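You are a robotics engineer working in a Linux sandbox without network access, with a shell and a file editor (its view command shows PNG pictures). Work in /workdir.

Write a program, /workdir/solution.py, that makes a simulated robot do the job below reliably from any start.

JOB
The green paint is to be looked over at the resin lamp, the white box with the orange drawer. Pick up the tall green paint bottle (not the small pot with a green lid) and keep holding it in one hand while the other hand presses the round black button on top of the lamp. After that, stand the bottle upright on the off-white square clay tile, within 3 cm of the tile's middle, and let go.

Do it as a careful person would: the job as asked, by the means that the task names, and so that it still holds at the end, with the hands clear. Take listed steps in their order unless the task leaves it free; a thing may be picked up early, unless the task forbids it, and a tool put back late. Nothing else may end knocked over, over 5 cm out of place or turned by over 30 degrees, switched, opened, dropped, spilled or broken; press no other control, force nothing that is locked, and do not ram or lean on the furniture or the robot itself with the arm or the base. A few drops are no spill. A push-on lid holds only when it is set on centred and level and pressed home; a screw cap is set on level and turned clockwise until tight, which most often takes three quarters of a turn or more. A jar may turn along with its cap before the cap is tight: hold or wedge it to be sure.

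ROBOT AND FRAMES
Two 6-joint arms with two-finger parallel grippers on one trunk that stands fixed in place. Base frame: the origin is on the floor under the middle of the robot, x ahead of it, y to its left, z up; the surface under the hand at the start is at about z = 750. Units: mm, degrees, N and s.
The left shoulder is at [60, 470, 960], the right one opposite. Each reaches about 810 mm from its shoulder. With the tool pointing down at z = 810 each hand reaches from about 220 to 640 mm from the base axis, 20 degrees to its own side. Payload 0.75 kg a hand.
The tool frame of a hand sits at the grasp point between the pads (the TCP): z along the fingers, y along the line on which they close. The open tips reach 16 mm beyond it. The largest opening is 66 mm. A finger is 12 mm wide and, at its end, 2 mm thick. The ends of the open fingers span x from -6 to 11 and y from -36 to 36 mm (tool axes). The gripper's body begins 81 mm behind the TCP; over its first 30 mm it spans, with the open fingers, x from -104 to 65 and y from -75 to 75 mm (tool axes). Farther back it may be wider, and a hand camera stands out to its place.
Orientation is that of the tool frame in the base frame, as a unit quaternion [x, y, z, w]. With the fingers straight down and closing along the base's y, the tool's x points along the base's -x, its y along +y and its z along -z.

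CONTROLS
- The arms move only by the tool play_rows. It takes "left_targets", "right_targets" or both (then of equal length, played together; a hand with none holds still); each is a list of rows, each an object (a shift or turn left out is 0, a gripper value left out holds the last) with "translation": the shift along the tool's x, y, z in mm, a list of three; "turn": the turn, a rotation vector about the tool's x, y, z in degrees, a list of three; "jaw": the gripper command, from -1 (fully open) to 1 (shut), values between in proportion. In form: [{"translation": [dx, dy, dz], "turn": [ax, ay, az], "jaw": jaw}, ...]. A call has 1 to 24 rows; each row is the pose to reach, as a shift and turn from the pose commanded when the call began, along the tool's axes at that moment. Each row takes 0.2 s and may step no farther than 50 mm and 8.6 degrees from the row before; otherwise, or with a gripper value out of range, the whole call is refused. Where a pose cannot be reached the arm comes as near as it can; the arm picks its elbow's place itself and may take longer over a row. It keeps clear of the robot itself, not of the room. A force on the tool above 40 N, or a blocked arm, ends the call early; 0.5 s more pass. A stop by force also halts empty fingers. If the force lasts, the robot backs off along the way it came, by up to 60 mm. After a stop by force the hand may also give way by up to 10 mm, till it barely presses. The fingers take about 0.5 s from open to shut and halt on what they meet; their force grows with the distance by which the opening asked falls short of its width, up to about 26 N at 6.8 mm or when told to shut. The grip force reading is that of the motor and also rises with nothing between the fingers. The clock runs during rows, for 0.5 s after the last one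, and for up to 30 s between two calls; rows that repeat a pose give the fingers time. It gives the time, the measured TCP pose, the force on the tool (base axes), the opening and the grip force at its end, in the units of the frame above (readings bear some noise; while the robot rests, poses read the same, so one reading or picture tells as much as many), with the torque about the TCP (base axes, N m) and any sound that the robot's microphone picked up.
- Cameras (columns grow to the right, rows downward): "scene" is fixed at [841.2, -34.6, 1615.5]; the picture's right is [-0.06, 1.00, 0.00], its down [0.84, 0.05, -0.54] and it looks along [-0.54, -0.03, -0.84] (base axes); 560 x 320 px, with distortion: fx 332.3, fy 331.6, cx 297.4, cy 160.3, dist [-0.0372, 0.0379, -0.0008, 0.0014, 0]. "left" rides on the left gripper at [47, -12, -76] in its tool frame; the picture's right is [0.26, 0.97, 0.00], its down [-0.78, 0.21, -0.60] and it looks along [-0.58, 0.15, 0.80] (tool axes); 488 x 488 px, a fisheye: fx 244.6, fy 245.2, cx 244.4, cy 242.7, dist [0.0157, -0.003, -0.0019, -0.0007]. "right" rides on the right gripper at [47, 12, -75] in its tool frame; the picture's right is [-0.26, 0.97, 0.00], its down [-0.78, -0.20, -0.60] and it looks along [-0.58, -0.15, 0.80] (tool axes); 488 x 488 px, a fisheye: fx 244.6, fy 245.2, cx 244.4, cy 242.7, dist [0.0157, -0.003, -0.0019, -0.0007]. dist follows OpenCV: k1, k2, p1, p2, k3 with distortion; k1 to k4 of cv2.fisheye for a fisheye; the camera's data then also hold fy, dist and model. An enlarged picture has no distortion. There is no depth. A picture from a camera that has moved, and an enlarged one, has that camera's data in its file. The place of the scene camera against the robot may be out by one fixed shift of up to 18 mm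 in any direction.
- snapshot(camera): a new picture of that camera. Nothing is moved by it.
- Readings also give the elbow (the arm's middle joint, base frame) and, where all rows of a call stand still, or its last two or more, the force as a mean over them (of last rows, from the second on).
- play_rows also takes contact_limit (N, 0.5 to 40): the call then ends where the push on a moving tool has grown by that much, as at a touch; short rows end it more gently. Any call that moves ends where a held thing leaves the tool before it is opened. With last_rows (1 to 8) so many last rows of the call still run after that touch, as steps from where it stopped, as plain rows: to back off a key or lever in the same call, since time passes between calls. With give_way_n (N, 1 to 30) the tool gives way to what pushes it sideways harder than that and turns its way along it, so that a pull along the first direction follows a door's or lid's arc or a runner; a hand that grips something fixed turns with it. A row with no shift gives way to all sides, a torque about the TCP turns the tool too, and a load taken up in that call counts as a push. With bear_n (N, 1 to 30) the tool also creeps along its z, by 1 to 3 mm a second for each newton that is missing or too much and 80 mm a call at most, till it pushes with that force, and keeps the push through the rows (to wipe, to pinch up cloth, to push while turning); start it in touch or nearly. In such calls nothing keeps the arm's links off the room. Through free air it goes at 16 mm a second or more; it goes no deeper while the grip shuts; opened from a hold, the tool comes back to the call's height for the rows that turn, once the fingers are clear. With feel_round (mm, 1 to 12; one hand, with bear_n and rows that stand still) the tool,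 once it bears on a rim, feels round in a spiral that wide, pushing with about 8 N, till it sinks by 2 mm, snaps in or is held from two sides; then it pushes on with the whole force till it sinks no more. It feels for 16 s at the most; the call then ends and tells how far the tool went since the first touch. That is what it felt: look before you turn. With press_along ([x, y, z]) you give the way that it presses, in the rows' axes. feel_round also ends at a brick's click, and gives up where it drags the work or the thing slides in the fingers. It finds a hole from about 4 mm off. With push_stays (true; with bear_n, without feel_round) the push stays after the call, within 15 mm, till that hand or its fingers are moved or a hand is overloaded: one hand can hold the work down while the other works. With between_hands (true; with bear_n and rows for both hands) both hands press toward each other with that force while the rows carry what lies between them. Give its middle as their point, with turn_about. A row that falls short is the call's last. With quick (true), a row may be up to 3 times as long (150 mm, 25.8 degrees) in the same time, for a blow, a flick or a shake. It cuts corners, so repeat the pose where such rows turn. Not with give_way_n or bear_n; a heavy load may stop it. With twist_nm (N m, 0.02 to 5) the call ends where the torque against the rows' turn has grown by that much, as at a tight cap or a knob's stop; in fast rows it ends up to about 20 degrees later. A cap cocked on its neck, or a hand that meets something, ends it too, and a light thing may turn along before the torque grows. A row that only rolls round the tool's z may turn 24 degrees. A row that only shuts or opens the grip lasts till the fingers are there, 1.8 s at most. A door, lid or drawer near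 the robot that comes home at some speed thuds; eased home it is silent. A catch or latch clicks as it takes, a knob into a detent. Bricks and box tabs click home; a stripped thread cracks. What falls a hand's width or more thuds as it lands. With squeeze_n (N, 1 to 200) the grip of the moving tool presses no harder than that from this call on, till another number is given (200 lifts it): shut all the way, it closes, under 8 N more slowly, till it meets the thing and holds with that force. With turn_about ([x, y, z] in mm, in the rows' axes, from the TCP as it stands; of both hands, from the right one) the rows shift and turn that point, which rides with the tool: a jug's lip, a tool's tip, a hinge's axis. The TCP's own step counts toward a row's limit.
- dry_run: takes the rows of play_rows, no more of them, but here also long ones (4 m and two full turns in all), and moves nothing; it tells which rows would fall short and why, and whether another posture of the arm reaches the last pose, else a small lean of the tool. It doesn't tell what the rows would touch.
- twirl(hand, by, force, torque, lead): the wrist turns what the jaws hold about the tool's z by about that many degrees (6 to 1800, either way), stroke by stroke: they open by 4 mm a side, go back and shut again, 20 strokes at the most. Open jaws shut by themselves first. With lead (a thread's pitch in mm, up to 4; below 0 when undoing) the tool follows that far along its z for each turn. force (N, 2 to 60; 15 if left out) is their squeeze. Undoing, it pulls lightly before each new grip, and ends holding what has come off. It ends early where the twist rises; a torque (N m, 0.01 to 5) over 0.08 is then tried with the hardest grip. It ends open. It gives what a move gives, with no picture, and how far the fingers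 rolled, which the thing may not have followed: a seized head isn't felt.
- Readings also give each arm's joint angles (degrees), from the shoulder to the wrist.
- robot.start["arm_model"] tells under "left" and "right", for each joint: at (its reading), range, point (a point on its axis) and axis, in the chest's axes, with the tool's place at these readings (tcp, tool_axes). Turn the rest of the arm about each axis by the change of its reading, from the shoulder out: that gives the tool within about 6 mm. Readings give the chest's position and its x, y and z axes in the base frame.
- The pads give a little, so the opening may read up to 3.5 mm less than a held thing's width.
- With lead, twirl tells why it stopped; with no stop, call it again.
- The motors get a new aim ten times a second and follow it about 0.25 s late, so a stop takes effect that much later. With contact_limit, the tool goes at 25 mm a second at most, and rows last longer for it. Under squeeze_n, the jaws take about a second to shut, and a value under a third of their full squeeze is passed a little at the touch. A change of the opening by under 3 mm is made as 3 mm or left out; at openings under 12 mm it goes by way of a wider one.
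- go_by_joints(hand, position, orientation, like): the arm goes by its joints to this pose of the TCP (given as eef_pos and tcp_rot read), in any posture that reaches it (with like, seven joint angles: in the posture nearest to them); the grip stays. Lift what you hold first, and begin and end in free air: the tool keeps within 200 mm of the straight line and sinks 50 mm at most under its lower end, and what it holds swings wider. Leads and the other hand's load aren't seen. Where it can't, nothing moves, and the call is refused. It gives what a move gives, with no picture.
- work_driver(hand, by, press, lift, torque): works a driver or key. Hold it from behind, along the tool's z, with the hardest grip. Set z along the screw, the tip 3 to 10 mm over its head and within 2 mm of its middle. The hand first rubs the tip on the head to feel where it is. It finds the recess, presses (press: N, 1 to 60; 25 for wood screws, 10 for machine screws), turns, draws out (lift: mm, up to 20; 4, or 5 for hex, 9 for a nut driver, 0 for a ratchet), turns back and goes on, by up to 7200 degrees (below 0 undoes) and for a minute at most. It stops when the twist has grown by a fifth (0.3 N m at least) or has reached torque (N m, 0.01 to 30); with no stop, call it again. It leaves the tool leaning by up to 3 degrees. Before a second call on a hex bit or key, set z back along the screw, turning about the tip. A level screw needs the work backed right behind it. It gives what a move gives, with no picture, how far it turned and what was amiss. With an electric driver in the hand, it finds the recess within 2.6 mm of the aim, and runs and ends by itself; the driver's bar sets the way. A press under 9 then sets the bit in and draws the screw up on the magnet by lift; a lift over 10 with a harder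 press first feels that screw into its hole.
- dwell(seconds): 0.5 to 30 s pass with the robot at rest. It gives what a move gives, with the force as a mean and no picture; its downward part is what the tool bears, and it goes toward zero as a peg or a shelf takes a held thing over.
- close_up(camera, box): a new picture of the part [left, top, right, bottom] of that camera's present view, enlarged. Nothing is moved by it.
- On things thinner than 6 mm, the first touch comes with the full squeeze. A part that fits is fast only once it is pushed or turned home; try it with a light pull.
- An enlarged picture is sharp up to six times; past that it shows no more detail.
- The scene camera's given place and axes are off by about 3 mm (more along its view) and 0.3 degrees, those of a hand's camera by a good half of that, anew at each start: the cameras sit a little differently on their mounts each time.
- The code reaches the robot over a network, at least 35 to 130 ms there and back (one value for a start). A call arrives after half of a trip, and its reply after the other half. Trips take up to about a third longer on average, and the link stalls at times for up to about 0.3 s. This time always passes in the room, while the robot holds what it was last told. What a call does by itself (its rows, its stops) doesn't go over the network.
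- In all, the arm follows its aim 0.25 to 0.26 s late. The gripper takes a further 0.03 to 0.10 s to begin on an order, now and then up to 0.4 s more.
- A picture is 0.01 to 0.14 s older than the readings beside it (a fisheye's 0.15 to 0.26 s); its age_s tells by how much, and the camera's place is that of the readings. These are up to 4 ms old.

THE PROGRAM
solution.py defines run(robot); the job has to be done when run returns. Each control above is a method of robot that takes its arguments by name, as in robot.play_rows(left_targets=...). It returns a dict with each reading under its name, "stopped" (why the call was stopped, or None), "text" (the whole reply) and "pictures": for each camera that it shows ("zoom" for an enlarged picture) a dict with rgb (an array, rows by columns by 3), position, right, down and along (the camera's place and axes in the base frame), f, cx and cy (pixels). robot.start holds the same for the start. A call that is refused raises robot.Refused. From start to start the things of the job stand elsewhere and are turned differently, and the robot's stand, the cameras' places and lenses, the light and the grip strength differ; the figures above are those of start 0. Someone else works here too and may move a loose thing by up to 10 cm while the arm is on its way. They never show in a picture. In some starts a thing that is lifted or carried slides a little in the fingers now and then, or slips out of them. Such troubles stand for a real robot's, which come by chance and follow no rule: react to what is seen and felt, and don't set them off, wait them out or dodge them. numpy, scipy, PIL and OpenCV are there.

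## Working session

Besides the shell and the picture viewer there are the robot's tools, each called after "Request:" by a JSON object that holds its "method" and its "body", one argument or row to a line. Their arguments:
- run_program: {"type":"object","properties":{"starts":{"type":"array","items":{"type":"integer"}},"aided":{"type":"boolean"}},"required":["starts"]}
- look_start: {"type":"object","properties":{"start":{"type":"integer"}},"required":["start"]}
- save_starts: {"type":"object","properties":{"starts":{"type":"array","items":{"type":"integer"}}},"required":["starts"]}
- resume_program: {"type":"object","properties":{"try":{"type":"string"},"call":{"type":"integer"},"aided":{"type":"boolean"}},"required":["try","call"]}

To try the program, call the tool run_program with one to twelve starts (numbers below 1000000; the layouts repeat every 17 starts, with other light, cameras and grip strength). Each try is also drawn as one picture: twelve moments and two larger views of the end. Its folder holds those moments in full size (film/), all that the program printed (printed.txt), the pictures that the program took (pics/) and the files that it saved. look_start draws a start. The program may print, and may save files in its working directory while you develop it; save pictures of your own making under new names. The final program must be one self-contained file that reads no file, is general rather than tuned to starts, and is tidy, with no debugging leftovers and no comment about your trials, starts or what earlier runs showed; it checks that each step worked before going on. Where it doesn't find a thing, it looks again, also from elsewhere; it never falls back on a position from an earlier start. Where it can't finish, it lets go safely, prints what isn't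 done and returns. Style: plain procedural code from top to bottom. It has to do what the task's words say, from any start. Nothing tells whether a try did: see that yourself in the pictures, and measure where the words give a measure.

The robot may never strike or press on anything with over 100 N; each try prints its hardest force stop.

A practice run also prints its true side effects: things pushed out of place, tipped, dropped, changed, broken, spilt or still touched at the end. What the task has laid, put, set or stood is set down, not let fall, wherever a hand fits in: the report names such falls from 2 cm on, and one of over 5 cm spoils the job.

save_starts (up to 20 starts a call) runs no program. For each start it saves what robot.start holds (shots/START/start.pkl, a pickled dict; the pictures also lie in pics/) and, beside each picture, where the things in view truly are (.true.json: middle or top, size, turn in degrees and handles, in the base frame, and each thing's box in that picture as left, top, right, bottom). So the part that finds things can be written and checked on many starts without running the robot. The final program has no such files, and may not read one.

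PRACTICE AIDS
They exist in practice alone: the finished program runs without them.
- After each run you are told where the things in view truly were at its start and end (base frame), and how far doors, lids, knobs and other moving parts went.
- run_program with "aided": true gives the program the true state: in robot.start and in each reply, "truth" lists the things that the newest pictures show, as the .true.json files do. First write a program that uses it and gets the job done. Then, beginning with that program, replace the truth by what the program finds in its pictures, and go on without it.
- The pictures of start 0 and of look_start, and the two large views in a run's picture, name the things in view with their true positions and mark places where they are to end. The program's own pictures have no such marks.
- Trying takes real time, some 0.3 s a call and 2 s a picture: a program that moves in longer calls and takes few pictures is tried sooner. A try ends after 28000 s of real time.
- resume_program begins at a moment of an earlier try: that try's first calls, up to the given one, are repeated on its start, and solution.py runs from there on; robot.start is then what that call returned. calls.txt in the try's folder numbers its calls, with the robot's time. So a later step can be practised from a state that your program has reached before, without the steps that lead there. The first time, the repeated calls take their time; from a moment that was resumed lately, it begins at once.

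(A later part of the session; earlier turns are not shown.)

Request:
{"method": "run_program", "body": {
  "starts": [1,2,3,4,5,6,7,8,9,11,12,15]
}}

```text
start 1: the program ran to its end; ended at 203 s after 158 calls; force stops 0; side effects: none; picture: runs/031_start1/film.png
truly, at the start (base frame, mm): acrylic paint bottle middle [287.0, -180.0, 799.0], turned 161.0 degrees; resin lamp button middle [685.0, -180.0, 843.0], slid to -0.0 (shut 0.0, open 2.0); dry clay tile middle [405.0, 31.0, 754.0], turned 52.0 degrees; lid middle [287.0, -180.0, 846.0], turned 161.0 degrees; clay roller crank middle [616.0, -493.0, 874.0], turned to 0.0 degrees (shut 0.0, open 360.0); clay disc middle [511.0, 20.0, 754.0], turned -90.0 degrees; clay disc middle [510.0, 90.0, 754.0], turned -90.0 degrees; back roller middle [644.0, -445.0, 855.0], turned to 0.0 degrees (shut 0.0, open 360.0); rinsing cup middle [575.0, -28.0, 788.0], turned -90.0 degrees; pink polymer clay slab middle [510.0, -270.0, 754.0], turned -84.0 degrees; yellow clay ball middle [616.0, 50.0, 763.0]; sponge middle [635.0, -265.0, 766.0]; green paint pot lid middle [699.0, 69.0, 779.0], turned -90.0 degrees; green paint pot middle [699.0, 69.0, 765.0], turned -90.0 degrees; red paint pot lid middle [688.0, 192.0, 779.0], turned -90.0 degrees; resin pot lid middle [722.0, 9.0, 779.0], turned -90.0 degrees
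truly, at the end (base frame, mm): acrylic paint bottle middle [408.0, 29.0, 807.0], turned -28.0 degrees; resin lamp button middle [685.0, -180.0, 843.0], slid to -0.0 (shut 0.0, open 2.0); dry clay tile middle [405.0, 31.0, 754.0], turned 53.0 degrees; lid middle [408.0, 28.0, 854.0], turned -28.0 degrees; clay disc middle [510.0, 90.0, 754.0], turned -90.0 degrees; clay disc middle [511.0, 20.0, 754.0], turned -90.0 degrees; rinsing cup middle [575.0, -28.0, 788.0], turned -90.0 degrees; yellow clay ball middle [616.0, 50.0, 763.0]; clay roller crank middle [616.0, -493.0, 874.0], turned to 0.0 degrees (shut 0.0, open 360.0); green paint pot lid middle [699.0, 69.0, 779.0], turned -90.0 degrees; green paint pot middle [699.0, 69.0, 765.0], turned -90.0 degrees; back roller middle [644.0, -445.0, 855.0], turned to 0.0 degrees (shut 0.0, open 360.0); red paint pot lid middle [688.0, 192.0, 779.0], turned -90.0 degrees; resin pot lid middle [722.0, 9.0, 779.0], turned -90.0 degrees; red paint pot middle [688.0, 192.0, 765.0], turned -90.0 degrees; resin pot middle [722.0, 9.0, 765.0], turned -90.0 degrees
truly, parts that move: resin lamp button slides from 0 (shut) to 2 (open) mm: -0 at the start, -0 to 1.5 on the way, -0 at the end; clay roller crank turns from 0 (shut) to 360 (open) degrees: 0 at the start, 0 to 0 on the way, 0 at the end; back roller turns from 0 (shut) to 360 (open) degrees: 0 at the start, 0 to 0 on the way, 0 at the end; resin lamp drawer slides from 0 (shut) to 100 (open) mm: 0 at the start, 0 to 0 on the way, 0 at the end; pink booklet cover turns from 0 (shut) to 178 (open) degrees: -0 at the start, -0 to -0 on the way, -0 at the end
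travel>rise>move l 58.1 [ 274.5 -104.5  879.4] lag [0. 0. 0. STOP stopped in row 4 (left hand): the held thing left the tool; the commanded pose is now the  heard: thud
Done.

start 2: the program ran to its end; ended at 129 s after 104 calls; force stops 0; side effects: none; picture: runs/031_start2/film.png
truly, at the start (base frame, mm): acrylic paint bottle middle [267.0, -155.0, 799.0], turned -82.0 degrees; resin lamp button middle [685.0, -180.0, 843.0], slid to -0.0 (shut 0.0, open 2.0); dry clay tile middle [236.0, -72.0, 754.0], turned 167.0 degrees; lid middle [267.0, -155.0, 846.0], turned -82.0 degrees; clay disc middle [511.0, 21.0, 754.0], turned -90.0 degrees; clay disc middle [510.0, 91.0, 754.0], turned -90.0 degrees; rinsing cup middle [575.0, -28.0, 788.0], turned -90.0 degrees; yellow clay ball middle [616.0, 50.0, 763.0]; pink polymer clay slab middle [510.0, -270.0, 754.0], turned -84.0 degrees; clay roller crank middle [616.0, -493.0, 874.0], turned to 0.0 degrees (shut 0.0, open 360.0); green paint pot lid middle [699.0, 69.0, 779.0], turned -90.0 degrees; back roller middle [644.0, -445.0, 855.0], turned to 0.0 degrees (shut 0.0, open 360.0); green paint pot middle [699.0, 69.0, 765.0], turned -90.0 degrees; red paint pot lid middle [688.0, 192.0, 779.0], turned -90.0 degrees; resin pot lid middle [722.0, 9.0, 779.0], turned -90.0 degrees; resin lamp drawer middle [683.0, -130.0, 774.0], slid to 0.0 (shut 0.0, open 100.0)
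truly, at the end (base frame, mm): acrylic paint bottle middle [237.0, -81.0, 807.0], turned -85.0 degrees; resin lamp button middle [685.0, -180.0, 843.0], slid to -0.0 (shut 0.0, open 2.0); dry clay tile middle [236.0, -72.0, 754.0], turned 167.0 degrees; lid middle [237.0, -81.0, 854.0], turned -85.0 degrees; clay disc middle [511.0, 21.0, 754.0], turned -90.0 degrees; clay disc middle [510.0, 91.0, 754.0], turned -90.0 degrees; rinsing cup middle [575.0, -28.0, 788.0], turned -90.0 degrees; clay roller crank middle [616.0, -493.0, 874.0], turned to 0.0 degrees (shut 0.0, open 360.0); back roller middle [644.0, -445.0, 855.0], turned to 0.0 degrees (shut 0.0, open 360.0); yellow clay ball middle [616.0, 50.0, 763.0]; pink polymer clay slab middle [510.0, -270.0, 754.0], turned -84.0 degrees
truly, parts that move: resin lamp button slides from 0 (shut) to 2 (open) mm: -0 at the start, -0 to 1.5 on the way, -0 at the end; clay roller crank turns from 0 (shut) to 360 (open) degrees: 0 at the start, 0 to 0 on the way, 0 at the end; back roller turns from 0 (shut) to 360 (open) degrees: 0 at the start, 0 to 0 on the way, 0 at the end; resin lamp drawer slides from 0 (shut) to 100 (open) mm: 0 at the start, 0 to 0 on the way, 0 at the end
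Done.

start 3: the program ran to its end; ended at 131 s after 96 calls; force stops 0; side effects: none; picture: runs/031_start3/film.png
truly, at the start (base frame, mm): acrylic paint bottle middle [376.0, -130.0, 799.0], turned 0.0 degrees; resin lamp button middle [685.0, -130.0, 843.0], slid to -0.0 (shut 0.0, open 2.0); dry clay tile middle [394.0, 61.0, 754.0], turned -36.0 degrees; lid middle [376.0, -130.0, 846.0], turned 0.0 degrees; clay disc middle [511.0, 71.0, 754.0], turned -90.0 degrees; clay disc middle [510.0, 141.0, 754.0], turned -90.0 degrees; rinsing cup middle [575.0, 22.0, 788.0], turned -90.0 degrees; yellow clay ball middle [616.0, 100.0, 763.0]; pink polymer clay slab middle [510.0, -220.0, 754.0], turned -84.0 degrees; green paint pot lid middle [699.0, 119.0, 779.0], turned -90.0 degrees; green paint pot middle [699.0, 119.0, 765.0], turned -90.0 degrees; resin pot lid middle [722.0, 59.0, 779.0], turned -90.0 degrees; red paint pot lid middle [688.0, 242.0, 779.0], turned -90.0 degrees; resin lamp drawer middle [683.0, -80.0, 774.0], slid to 0.0 (shut 0.0, open 100.0); resin pot middle [722.0, 59.0, 765.0], turned -90.0 degrees; red paint pot middle [688.0, 242.0, 765.0], turned -90.0 degrees
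truly, at the end (base frame, mm): acrylic paint bottle middle [399.0, 59.0, 807.0], turned -93.0 degrees; resin lamp button middle [685.0, -130.0, 843.0], slid to -0.0 (shut 0.0, open 2.0); dry clay tile middle [394.0, 61.0, 754.0], turned -36.0 degrees; lid middle [398.0, 60.0, 854.0], turned -93.0 degrees; clay disc middle [510.0, 141.0, 754.0], turned -90.0 degrees; clay disc middle [511.0, 71.0, 754.0], turned -90.0 degrees; rinsing cup middle [575.0, 22.0, 788.0], turned -90.0 degrees; yellow clay ball middle [616.0, 100.0, 763.0]; clay roller crank middle [616.0, -443.0, 874.0], turned to 0.0 degrees (shut 0.0, open 360.0); back roller middle [644.0, -395.0, 855.0], turned to 0.0 degrees (shut 0.0, open 360.0); red paint pot lid middle [688.0, 242.0, 779.0], turned -90.0 degrees; ribbed modelling tool middle [562.0, 424.0, 754.0], turned -160.0 degrees; green paint pot lid middle [699.0, 119.0, 779.0], turned -90.0 degrees; red paint pot middle [688.0, 242.0, 765.0], turned -90.0 degrees; green paint pot middle [699.0, 119.0, 765.0], turned -90.0 degrees; blue paint pot lid middle [728.0, 188.0, 779.0], turned -90.0 degrees
truly, parts that move: resin lamp button slides from 0 (shut) to 2 (open) mm: -0 at the start, -0 to 1.5 on the way, -0 at the end; resin lamp drawer slides from 0 (shut) to 100 (open) mm: 0 at the start, 0 to 0 on the way, 0 at the end; clay roller crank turns from 0 (shut) to 360 (open) degrees: 0 at the start, 0 to 0 on the way, 0 at the end; back roller turns from 0 (shut) to 360 (open) degrees: 0 at the start, 0 to 0 on the way, 0 at the end
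Done.

start 4: the program ran to its end; ended at 128 s after 95 calls; force stops 0; side effects: none; picture: runs/031_start4/film.png
truly, at the start (base frame, mm): acrylic paint bottle middle [355.0, -69.0, 799.0], turned -1.0 degrees; resin lamp button middle [685.0, -130.0, 843.0], slid to -0.0 (shut 0.0, open 2.0); dry clay tile middle [408.0, 52.0, 754.0], turned 49.0 degrees; lid middle [355.0, -69.0, 846.0], turned -1.0 degrees; clay disc middle [510.0, 140.0, 754.0], turned -90.0 degrees; clay disc middle [511.0, 70.0, 754.0], turned -90.0 degrees; rinsing cup middle [575.0, 22.0, 788.0], turned -90.0 degrees; yellow clay ball middle [616.0, 100.0, 763.0]; pink polymer clay slab middle [510.0, -220.0, 754.0], turned -84.0 degrees; green paint pot lid middle [699.0, 119.0, 779.0], turned -90.0 degrees; red paint pot lid middle [688.0, 242.0, 779.0], turned -90.0 degrees; green paint pot middle [699.0, 119.0, 765.0], turned -90.0 degrees
truly, at the end (base frame, mm): acrylic paint bottle middle [414.0, 47.0, 807.0], turned -6.0 degrees; resin lamp button middle [685.0, -130.0, 843.0], slid to -0.0 (shut 0.0, open 2.0); dry clay tile middle [408.0, 52.0, 754.0], turned 49.0 degrees; lid middle [414.0, 47.0, 854.0], turned -6.0 degrees; clay disc middle [510.0, 140.0, 754.0], turned -90.0 degrees; clay disc middle [511.0, 70.0, 754.0], turned -90.0 degrees; rinsing cup middle [575.0, 22.0, 788.0], turned -90.0 degrees; yellow clay ball middle [616.0, 100.0, 763.0]; clay roller crank middle [616.0, -443.0, 874.0], turned to 0.0 degrees (shut 0.0, open 360.0); red paint pot lid middle [688.0, 242.0, 779.0], turned -90.0 degrees; ribbed modelling tool middle [562.0, 423.0, 754.0], turned -160.0 degrees; green paint pot lid middle [699.0, 119.0, 779.0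], turned -90.0 degrees; red paint pot middle [688.0, 242.0, 765.0], turned -90.0 degrees; green paint pot middle [699.0, 119.0, 765.0], turned -90.0 degrees; blue paint pot lid middle [728.0, 188.0, 779.0], turned -90.0 degrees; yellow paint pot lid middle [715.0, 300.0, 779.0], turned -90.0 degrees
truly, parts that move: resin lamp button slides from 0 (shut) to 2 (open) mm: -0 at the start, -0 to 1.5 on the way, -0 at the end; clay roller crank turns from 0 (shut) to 360 (open) degrees: 0 at the start, 0 to 0 on the way, 0 at the end; resin lamp drawer slides from 0 (shut) to 100 (open) mm: 0 at the start, 0 to 0 on the way, 0 at the end
Done.

start 5: the program ran to its end; ended at 82 s after 93 calls; force stops 0; side effects: stock2 green tipped; stock2 green was dropped, not set down; picture: runs/031_start5/film.png
truly, at the start (base frame, mm): acrylic paint bottle middle [366.0, 28.0, 799.0], turned 67.0 degrees; resin lamp button middle [635.0, -80.0, 843.0], slid to -0.0 (shut 0.0, open 2.0); dry clay tile middle [266.0, -49.0, 754.0], turned -143.0 degrees; lid middle [366.0, 28.0, 846.0], turned 67.0 degrees; pink polymer clay slab middle [460.0, -170.0, 754.0], turned -84.0 degrees; clay disc middle [461.0, 121.0, 754.0], turned -90.0 degrees; clay disc middle [460.0, 191.0, 754.0], turned -90.0 degrees; rinsing cup middle [525.0, 72.0, 788.0], turned -90.0 degrees; sponge middle [585.0, -165.0, 766.0]; yellow clay ball middle [566.0, 150.0, 763.0]; back roller middle [594.0, -345.0, 855.0], turned to 0.0 degrees (shut 0.0, open 360.0); clay roller crank middle [566.0, -393.0, 874.0], turned to 0.0 degrees (shut 0.0, open 360.0); resin lamp drawer middle [633.0, -30.0, 774.0], slid to 0.0 (shut 0.0, open 100.0); green paint pot lid middle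 [649.0, 169.0, 779.0], turned -90.0 degrees; resin lamp middle [670.0, -30.0, 795.0], turned -90.0 degrees; green paint pot middle [649.0, 169.0, 765.0], turned -90.0 degrees
truly, at the end (base frame, mm): acrylic paint bottle middle [343.0, 62.0, 767.0], turned 38.0 degrees; resin lamp button middle [635.0, -80.0, 843.0], slid to -0.0 (shut 0.0, open 2.0); dry clay tile middle [266.0, -49.0, 754.0], turned -143.0 degrees; lid middle [314.0, 99.0, 767.0], turned 38.0 degrees; clay disc middle [461.0, 121.0, 754.0], turned -90.0 degrees; rinsing cup middle [525.0, 72.0, 788.0], turned -90.0 degrees; clay disc middle [460.0, 191.0, 754.0], turned -90.0 degrees; yellow clay ball middle [566.0, 150.0, 763.0]; clay roller crank middle [566.0, -393.0, 874.0], turned to 0.0 degrees (shut 0.0, open 360.0); pink polymer clay slab middle [460.0, -170.0, 754.0], turned -84.0 degrees; resin lamp drawer middle [633.0, -30.0, 774.0], slid to 0.0 (shut 0.0, open 100.0); green paint pot lid middle [649.0, 169.0, 779.0], turned -90.0 degrees; resin pot lid middle [672.0, 109.0, 779.0], turned -90.0 degrees; green paint pot middle [649.0, 169.0, 765.0], turned -90.0 degrees; resin lamp middle [670.0, -30.0, 795.0], turned -90.0 degrees; sponge middle [585.0, -165.0, 766.0]
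truly, parts that move: resin lamp button slides from 0 (shut) to 2 (open) mm: -0 at the start, -0 to -0 on the way, -0 at the end; back roller turns from 0 (shut) to 360 (open) degrees: 0 at the start, 0 to 0 on the way, 0 at the end; clay roller crank turns from 0 (shut) to 360 (open) degrees: 0 at the start, 0 to 0 on the way, 0 at the end; resin lamp drawer slides from 0 (shut) to 100 (open) mm: 0 at the start, 0 to 0 on the way, 0 at the end
Gave up: the bottle could not be picked up
 
Not done: pressing the button with the bottle in hand; stand

start 6: the program ran to its end; ended at 132 s after 100 calls; force stops 0; side effects: none; picture: runs/031_start6/film.png
truly, at the start (base frame, mm): acrylic paint bottle middle [361.0, -162.0, 799.0], turned -8.0 degrees; resin lamp button middle [635.0, -130.0, 843.0], slid to -0.0 (shut 0.0, open 2.0); dry clay tile middle [279.0, -69.0, 754.0], turned -128.0 degrees; clay roller crank middle [566.0, -443.0, 874.0], turned to 0.0 degrees (shut 0.0, open 360.0); back roller middle [594.0, -395.0, 855.0], turned to 0.0 degrees (shut 0.0, open 360.0); lid middle [361.0, -162.0, 846.0], turned -8.0 degrees; clay disc middle [461.0, 71.0, 754.0], turned -90.0 degrees; rinsing cup middle [525.0, 22.0, 788.0], turned -90.0 degrees; clay disc middle [460.0, 141.0, 754.0], turned -90.0 degrees; pink polymer clay slab middle [460.0, -220.0, 754.0], turned -84.0 degrees; yellow clay ball middle [566.0, 100.0, 763.0]; sponge middle [585.0, -215.0, 766.0]; green paint pot lid middle [649.0, 119.0, 779.0], turned -90.0 degrees; resin lamp drawer middle [633.0, -80.0, 774.0], slid to 0.0 (shut 0.0, open 100.0); green paint pot middle [649.0, 119.0, 765.0], turned -90.0 degrees; resin pot lid middle [672.0, 59.0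, 779.0], turned -90.0 degrees
truly, at the end (base frame, mm): acrylic paint bottle middle [277.0, -74.0, 807.0], turned -176.0 degrees; resin lamp button middle [636.0, -130.0, 843.0], slid to -0.0 (shut 0.0, open 2.0); dry clay tile middle [279.0, -69.0, 754.0], turned -128.0 degrees; lid middle [277.0, -74.0, 854.0], turned -176.0 degrees; clay disc middle [461.0, 71.0, 754.0], turned -90.0 degrees; clay disc middle [460.0, 141.0, 754.0], turned -90.0 degrees; rinsing cup middle [525.0, 22.0, 788.0], turned -90.0 degrees; clay roller crank middle [566.0, -443.0, 874.0], turned to 0.0 degrees (shut 0.0, open 360.0); back roller middle [594.0, -395.0, 855.0], turned to 0.0 degrees (shut 0.0, open 360.0); yellow clay ball middle [566.0, 100.0, 763.0]; pink polymer clay slab middle [460.0, -220.0, 754.0], turned -84.0 degrees; resin lamp drawer middle [633.0, -80.0, 774.0], slid to 0.0 (shut 0.0, open 100.0); green paint pot lid middle [649.0, 119.0, 779.0], turned -90.0 degrees; green paint pot middle [649.0, 119.0, 765.0], turned -90.0 degrees; sponge middle [585.0, -215.0, 766.0]; resin lamp middle [671.0, -80.0, 795.0], turned -90.0 degrees
truly, parts that move: resin lamp button slides from 0 (shut) to 2 (open) mm: -0 at the start, -0 to 1.5 on the way, -0 at the end; clay roller crank turns from 0 (shut) to 360 (open) degrees: 0 at the start, 0 to 0 on the way, 0 at the end; back roller turns from 0 (shut) to 360 (open) degrees: 0 at the start, 0 to 0 on the way, 0 at the end; resin lamp drawer slides from 0 (shut) to 100 (open) mm: 0 at the start, 0 to 0 on the way, 0 at the end
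Done.

start 7: the program ran to its end; ended at 130 s after 92 calls; force stops 0; side effects: none; picture: runs/031_start7/film.png
truly, at the start (base frame, mm): acrylic paint bottle middle [417.0, 25.0, 799.0], turned -4.0 degrees; resin lamp button middle [685.0, -130.0, 843.0], slid to -0.0 (shut 0.0, open 2.0); dry clay tile middle [309.0, 113.0, 754.0], turned 77.0 degrees; lid middle [417.0, 25.0, 846.0], turned -4.0 degrees; clay disc middle [510.0, 140.0, 754.0], turned -90.0 degrees; clay disc middle [511.0, 70.0, 754.0], turned -90.0 degrees; pink polymer clay slab middle [510.0, -220.0, 754.0], turned -84.0 degrees; rinsing cup middle [575.0, 22.0, 788.0], turned -90.0 degrees; yellow clay ball middle [616.0, 100.0, 763.0]
truly, at the end (base frame, mm): acrylic paint bottle middle [308.0, 111.0, 807.0], turned -127.0 degrees; resin lamp button middle [685.0, -130.0, 843.0], slid to -0.0 (shut 0.0, open 2.0); dry clay tile middle [310.0, 112.0, 754.0], turned 77.0 degrees; lid middle [308.0, 110.0, 854.0], turned -127.0 degrees; clay disc middle [510.0, 140.0, 754.0], turned -90.0 degrees; clay disc middle [511.0, 70.0, 754.0], turned -90.0 degrees; clay roller crank middle [616.0, -443.0, 874.0], turned to 0.0 degrees (shut 0.0, open 360.0); ribbed modelling tool middle [562.0, 423.0, 754.0], turned -160.0 degrees; rinsing cup middle [574.0, 23.0, 788.0], turned -90.0 degrees; yellow clay ball middle [616.0, 100.0, 763.0]; back roller middle [644.0, -395.0, 855.0], turned to 0.0 degrees (shut 0.0, open 360.0); red paint pot lid middle [688.0, 242.0, 779.0], turned -90.0 degrees; red paint pot middle [688.0, 242.0, 765.0], turned -90.0 degrees; green paint pot lid middle [699.0, 119.0, 779.0], turned -90.0 degrees; yellow paint pot lid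 middle [715.0, 300.0, 779.0], turned -90.0 degrees; pink polymer clay slab middle [510.0, -220.0, 754.0], turned -84.0 degrees
truly, parts that move: resin lamp button slides from 0 (shut) to 2 (open) mm: -0 at the start, -0 to 1.5 on the way, -0 at the end; clay roller crank turns from 0 (shut) to 360 (open) degrees: 0 at the start, 0 to 0 on the way, 0 at the end; back roller turns from 0 (shut) to 360 (open) degrees: 0 at the start, 0 to 0 on the way, 0 at the end; resin lamp drawer slides from 0 (shut) to 100 (open) mm: 0 at the start, 0 to 0 on the way, 0 at the end; pink booklet cover turns from 0 (shut) to 178 (open) degrees: -0 at the start, -0 to -0 on the way, -0 at the end
Done.

start 8: the program ran to its end; ended at 165 s after 126 calls; force stops 0; side effects: none; picture: runs/031_start8/film.png
truly, at the start (base frame, mm): acrylic paint bottle middle [311.0, -121.0, 799.0], turned -22.0 degrees; resin lamp button middle [685.0, -180.0, 843.0], slid to -0.0 (shut 0.0, open 2.0); dry clay tile middle [411.0, 10.0, 754.0], turned 38.0 degrees; lid middle [311.0, -121.0, 846.0], turned -22.0 degrees; clay disc middle [511.0, 20.0, 754.0], turned -90.0 degrees; clay disc middle [510.0, 90.0, 754.0], turned -90.0 degrees; rinsing cup middle [575.0, -28.0, 788.0], turned -90.0 degrees; pink polymer clay slab middle [510.0, -270.0, 754.0], turned -84.0 degrees; yellow clay ball middle [616.0, 50.0, 763.0]; green paint pot lid middle [699.0, 69.0, 779.0], turned -90.0 degrees; clay roller crank middle [616.0, -493.0, 874.0], turned to 0.0 degrees (shut 0.0, open 360.0); sponge middle [635.0, -265.0, 766.0]; back roller middle [644.0, -445.0, 855.0], turned to 0.0 degrees (shut 0.0, open 360.0); green paint pot middle [699.0, 69.0, 765.0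], turned -90.0 degrees; red paint pot lid middle [688.0, 192.0, 779.0], turned -90.0 degrees; resin pot lid middle [722.0, 9.0, 779.0], turned -90.0 degrees
truly, at the end (base frame, mm): acrylic paint bottle middle [416.0, 5.0, 807.0], turned -177.0 degrees; resin lamp button middle [685.0, -180.0, 843.0], slid to -0.0 (shut 0.0, open 2.0); dry clay tile middle [411.0, 10.0, 754.0], turned 38.0 degrees; lid middle [416.0, 4.0, 854.0], turned -177.0 degrees; clay disc middle [510.0, 90.0, 754.0], turned -90.0 degrees; clay disc middle [511.0, 20.0, 754.0], turned -90.0 degrees; rinsing cup middle [575.0, -28.0, 788.0], turned -90.0 degrees; yellow clay ball middle [616.0, 50.0, 763.0]; clay roller crank middle [616.0, -493.0, 874.0], turned to 0.0 degrees (shut 0.0, open 360.0); green paint pot lid middle [699.0, 69.0, 779.0], turned -90.0 degrees; red paint pot lid middle [688.0, 192.0, 779.0], turned -90.0 degrees; green paint pot middle [699.0, 69.0, 765.0], turned -90.0 degrees; red paint pot middle [688.0, 192.0, 765.0], turned -90.0 degrees; back roller middle [644.0, -445.0, 855.0], turned to 0.0 degrees (shut 0.0, open 360.0); ribbed modelling tool middle [562.0, 373.0, 754.0], turned -160.0 degrees; blue paint pot lid middle [728.0, 138.0, 779.0], turned -90.0 degrees
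truly, parts that move: resin lamp button slides from 0 (shut) to 2 (open) mm: -0 at the start, -0 to 1.5 on the way, -0 at the end; clay roller crank turns from 0 (shut) to 360 (open) degrees: 0 at the start, 0 to 0 on the way, 0 at the end; back roller turns from 0 (shut) to 360 (open) degrees: 0 at the start, 0 to 0 on the way, 0 at the end; resin lamp drawer slides from 0 (shut) to 100 (open) mm: 0 at the start, 0 to 0 on the way, 0 at the end; pink booklet cover turns from 0 (shut) to 178 (open) degrees: -0 at the start, -0 to -0 on the way, -0 at the end
Done.

start 9: the program ran to its end; ended at 103 s after 117 calls; force stops 0; side effects: stock2 green tipped; picture: runs/031_start9/film.png
truly, at the start (base frame, mm): acrylic paint bottle middle [306.0, -25.0, 799.0], turned 126.0 degrees; resin lamp button middle [685.0, -130.0, 843.0], slid to -0.0 (shut 0.0, open 2.0); dry clay tile middle [252.0, 74.0, 754.0], turned 63.0 degrees; lid middle [306.0, -25.0, 846.0], turned 126.0 degrees; clay disc middle [510.0, 140.0, 754.0], turned -90.0 degrees; clay disc middle [511.0, 70.0, 754.0], turned -90.0 degrees; rinsing cup middle [575.0, 22.0, 788.0], turned -90.0 degrees; yellow clay ball middle [616.0, 100.0, 763.0]; pink polymer clay slab middle [510.0, -220.0, 754.0], turned -84.0 degrees; green paint pot lid middle [699.0, 119.0, 779.0], turned -90.0 degrees; red paint pot lid middle [688.0, 242.0, 779.0], turned -90.0 degrees; green paint pot middle [699.0, 119.0, 765.0], turned -90.0 degrees
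truly, at the end (base frame, mm): acrylic paint bottle middle [238.0, -1.0, 767.0], turned -83.0 degrees; resin lamp button middle [685.0, -130.0, 843.0], slid to -0.0 (shut 0.0, open 2.0); dry clay tile middle [252.0, 74.0, 754.0], turned 63.0 degrees; lid middle [191.0, -7.0, 767.0], turned -83.0 degrees; clay roller crank middle [616.0, -443.0, 874.0], turned to 0.0 degrees (shut 0.0, open 360.0); back roller middle [644.0, -395.0, 855.0], turned to 0.0 degrees (shut 0.0, open 360.0); pink polymer clay slab middle [510.0, -220.0, 754.0], turned -84.0 degrees; clay disc middle [511.0, 70.0, 754.0], turned -90.0 degrees
truly, parts that move: resin lamp button slides from 0 (shut) to 2 (open) mm: -0 at the start, -0 to -0 on the way, -0 at the end; clay roller crank turns from 0 (shut) to 360 (open) degrees: 0 at the start, 0 to 0 on the way, 0 at the end; back roller turns from 0 (shut) to 360 (open) degrees: 0 at the start, 0 to 0 on the way, 0 at the end; resin lamp drawer slides from 0 (shut) to 100 (open) mm: 0 at the start, 0 to 0 on the way, 0 at the end
pick_up>pick_up>move l 56.4 [226.5   3.6 814.5] lag [0. 0. 0 STOP stopped in row 14 (left hand): the held thing left the tool; the commanded pose is now the
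Gave up: the bottle could not be picked up
 
Not done: pressing the button with the bottle in hand; stand

start 11: the program ran to its end; ended at 176 s after 136 calls; force stops 0; side effects: none; picture: runs/031_start11/film.png
truly, at the start (base frame, mm): acrylic paint bottle middle [316.0, -67.0, 799.0], turned 45.0 degrees; resin lamp button middle [685.0, -180.0, 843.0], slid to -0.0 (shut 0.0, open 2.0); dry clay tile middle [369.0, 47.0, 754.0], turned -50.0 degrees; lid middle [316.0, -67.0, 846.0], turned 45.0 degrees; clay disc middle [510.0, 90.0, 754.0], turned -90.0 degrees; clay disc middle [511.0, 20.0, 754.0], turned -90.0 degrees; pink polymer clay slab middle [510.0, -270.0, 754.0], turned -84.0 degrees; rinsing cup middle [575.0, -28.0, 788.0], turned -90.0 degrees; yellow clay ball middle [616.0, 50.0, 763.0]; sponge middle [635.0, -265.0, 766.0]; back roller middle [644.0, -445.0, 855.0], turned to 0.0 degrees (shut 0.0, open 360.0); clay roller crank middle [616.0, -493.0, 874.0], turned to 0.0 degrees (shut 0.0, open 360.0); green paint pot lid middle [699.0, 69.0, 779.0], turned -90.0 degrees; resin lamp drawer middle [683.0, -130.0, 774.0], slid to 0.0 (shut 0.0, open 100.0); red paint pot lid middle [688.0, 192.0, 779.0], turned -90.0 degrees; green paint pot middle [699.0, 69.0, 765.0], turned -90.0 degrees
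truly, at the end (base frame, mm): acrylic paint bottle middle [371.0, 41.0, 807.0], turned -3.0 degrees; resin lamp button middle [685.0, -180.0, 843.0], slid to -0.0 (shut 0.0, open 2.0); dry clay tile middle [369.0, 47.0, 754.0], turned -50.0 degrees; lid middle [371.0, 41.0, 854.0], turned -3.0 degrees; clay disc middle [510.0, 90.0, 754.0], turned -90.0 degrees; clay disc middle [511.0, 20.0, 754.0], turned -90.0 degrees; rinsing cup middle [575.0, -28.0, 788.0], turned -90.0 degrees; yellow clay ball middle [616.0, 50.0, 763.0]; clay roller crank middle [616.0, -493.0, 874.0], turned to 0.0 degrees (shut 0.0, open 360.0); ribbed modelling tool middle [562.0, 373.0, 754.0], turned -160.0 degrees; back roller middle [644.0, -445.0, 855.0], turned to 0.0 degrees (shut 0.0, open 360.0); red paint pot lid middle [688.0, 192.0, 779.0], turned -90.0 degrees; green paint pot lid middle [699.0, 69.0, 779.0], turned -90.0 degrees; red paint pot middle [688.0, 192.0, 765.0], turned -90.0 degrees; green paint pot middle [699.0, 69.0, 765.0], turned -90.0 degrees; pink polymer clay slab middle [510.0, -270.0, 754.0], turned -84.0 degrees
truly, parts that move: resin lamp button slides from 0 (shut) to 2 (open) mm: -0 at the start, -0 to 1.5 on the way, -0 at the end; back roller turns from 0 (shut) to 360 (open) degrees: 0 at the start, 0 to 0 on the way, 0 at the end; clay roller crank turns from 0 (shut) to 360 (open) degrees: 0 at the start, 0 to 0 on the way, 0 at the end; resin lamp drawer slides from 0 (shut) to 100 (open) mm: 0 at the start, 0 to 0 on the way, 0 at the end; pink booklet cover turns from 0 (shut) to 178 (open) degrees: -0 at the start, -0 to -0 on the way, -0 at the end
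Done.

start 12: the program ran to its end; ended at 138 s after 110 calls; force stops 0; side effects: none; picture: runs/031_start12/film.png
truly, at the start (base frame, mm): acrylic paint bottle middle [314.0, -155.0, 799.0], turned 43.0 degrees; resin lamp button middle [685.0, -130.0, 843.0], slid to -0.0 (shut 0.0, open 2.0); dry clay tile middle [310.0, -26.0, 754.0], turned 18.0 degrees; lid middle [314.0, -155.0, 846.0], turned 43.0 degrees; clay disc middle [511.0, 70.0, 754.0], turned -90.0 degrees; rinsing cup middle [575.0, 22.0, 788.0], turned -90.0 degrees; clay disc middle [510.0, 140.0, 754.0], turned -90.0 degrees; yellow clay ball middle [616.0, 100.0, 763.0]; pink polymer clay slab middle [510.0, -220.0, 754.0], turned -84.0 degrees; clay roller crank middle [616.0, -443.0, 874.0], turned to 0.0 degrees (shut 0.0, open 360.0); back roller middle [644.0, -395.0, 855.0], turned to 0.0 degrees (shut 0.0, open 360.0); resin lamp drawer middle [683.0, -80.0, 774.0], slid to 0.0 (shut 0.0, open 100.0); green paint pot lid middle [699.0, 119.0, 779.0], turned -90.0 degrees; green paint pot middle [699.0, 119.0, 765.0], turned -90.0 degrees; resin pot lid middle [722.0, 59.0, 779.0], turned -90.0 degrees; resin lamp middle [720.0, -80.0, 795.0], turned -90.0 degrees
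truly, at the end (base frame, mm): acrylic paint bottle middle [309.0, -34.0, 807.0], turned 35.0 degrees; resin lamp button middle [685.0, -130.0, 843.0], slid to -0.0 (shut 0.0, open 2.0); dry clay tile middle [310.0, -26.0, 754.0], turned 18.0 degrees; lid middle [309.0, -35.0, 854.0], turned 35.0 degrees; clay disc middle [511.0, 70.0, 754.0], turned -90.0 degrees; clay disc middle [510.0, 140.0, 754.0], turned -90.0 degrees; rinsing cup middle [575.0, 22.0, 788.0], turned -90.0 degrees; clay roller crank middle [616.0, -443.0, 874.0], turned to 0.0 degrees (shut 0.0, open 360.0); yellow clay ball middle [616.0, 100.0, 763.0]; pink polymer clay slab middle [510.0, -220.0, 754.0], turned -84.0 degrees; back roller middle [644.0, -395.0, 855.0], turned to 0.0 degrees (shut 0.0, open 360.0); resin lamp drawer middle [683.0, -80.0, 774.0], slid to 0.0 (shut 0.0, open 100.0); green paint pot lid middle [699.0, 119.0, 779.0], turned -90.0 degrees; sponge middle [635.0, -215.0, 766.0]; green paint pot middle [699.0, 119.0, 765.0], turned -90.0 degrees; resin pot lid middle [722.0, 59.0, 779.0], turned -90.0 degrees
truly, parts that move: resin lamp button slides from 0 (shut) to 2 (open) mm: -0 at the start, -0 to 1.5 on the way, -0 at the end; clay roller crank turns from 0 (shut) to 360 (open) degrees: 0 at the start, 0 to 0 on the way, 0 at the end; back roller turns from 0 (shut) to 360 (open) degrees: 0 at the start, 0 to 0 on the way, 0 at the end; resin lamp drawer slides from 0 (shut) to 100 (open) mm: 0 at the start, 0 to 0 on the way, 0 at the end
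Done.

start 15: the program ran to its end; ended at 232 s after 177 calls; force stops 0; side effects: none; picture: runs/031_start15/film.png
truly, at the start (base frame, mm): acrylic paint bottle middle [340.0, -193.0, 799.0], turned -14.0 degrees; resin lamp button middle [685.0, -180.0, 843.0], slid to -0.0 (shut 0.0, open 2.0); dry clay tile middle [239.0, -75.0, 754.0], turned 126.0 degrees; lid middle [340.0, -193.0, 846.0], turned -14.0 degrees; clay roller crank middle [616.0, -493.0, 874.0], turned to 0.0 degrees (shut 0.0, open 360.0); back roller middle [644.0, -445.0, 855.0], turned to 0.0 degrees (shut 0.0, open 360.0); pink polymer clay slab middle [510.0, -270.0, 754.0], turned -84.0 degrees; clay disc middle [511.0, 20.0, 754.0], turned -90.0 degrees; clay disc middle [510.0, 90.0, 754.0], turned -90.0 degrees; rinsing cup middle [575.0, -28.0, 788.0], turned -90.0 degrees; sponge middle [635.0, -265.0, 766.0]; yellow clay ball middle [616.0, 50.0, 763.0]
truly, at the end (base frame, mm): acrylic paint bottle middle [238.0, -80.0, 807.0], turned -145.0 degrees; resin lamp button middle [685.0, -180.0, 843.0], slid to -0.0 (shut 0.0, open 2.0); dry clay tile middle [239.0, -75.0, 754.0], turned 126.0 degrees; lid middle [238.0, -81.0, 854.0], turned -145.0 degrees; clay disc middle [511.0, 20.0, 754.0], turned -90.0 degrees; clay disc middle [510.0, 90.0, 754.0], turned -90.0 degrees; rinsing cup middle [575.0, -28.0, 788.0], turned -90.0 degrees; clay roller crank middle [616.0, -493.0, 874.0], turned to 0.0 degrees (shut 0.0, open 360.0); back roller middle [644.0, -445.0, 855.0], turned to 0.0 degrees (shut 0.0, open 360.0); yellow clay ball middle [616.0, 50.0, 763.0]; pink polymer clay slab middle [510.0, -270.0, 754.0], turned -84.0 degrees
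truly, parts that move: resin lamp button slides from 0 (shut) to 2 (open) mm: -0 at the start, -0 to 1.5 on the way, -0 at the end; clay roller crank turns from 0 (shut) to 360 (open) degrees: 0 at the start, 0 to 0 on the way, 0 at the end; back roller turns from 0 (shut) to 360 (open) degrees: 0 at the start, 0 to 0 on the way, 0 at the end; resin lamp drawer slides from 0 (shut) to 100 (open) mm: 0 at the start, 0 to 0 on the way, 0 at the end; pink booklet cover turns from 0 (shut) to 178 (open) degrees: -0 at the start, -0 to -0 on the way, -0 at the end
pick_up>move>nudge r 62.6 [ 335.3 -155.7  845.4] lag [0. 0.  STOP stopped in row 7 (right hand): the held thing left the tool; the commanded pose is now the heard: thud
pick_up>move>nudge r 94.2 [ 328.4 -168.4  844.5] lag [0. 0.  STOP stopped in row 7 (right hand): the held thing left the tool; the commanded pose is now the heard: thud
Done.
```

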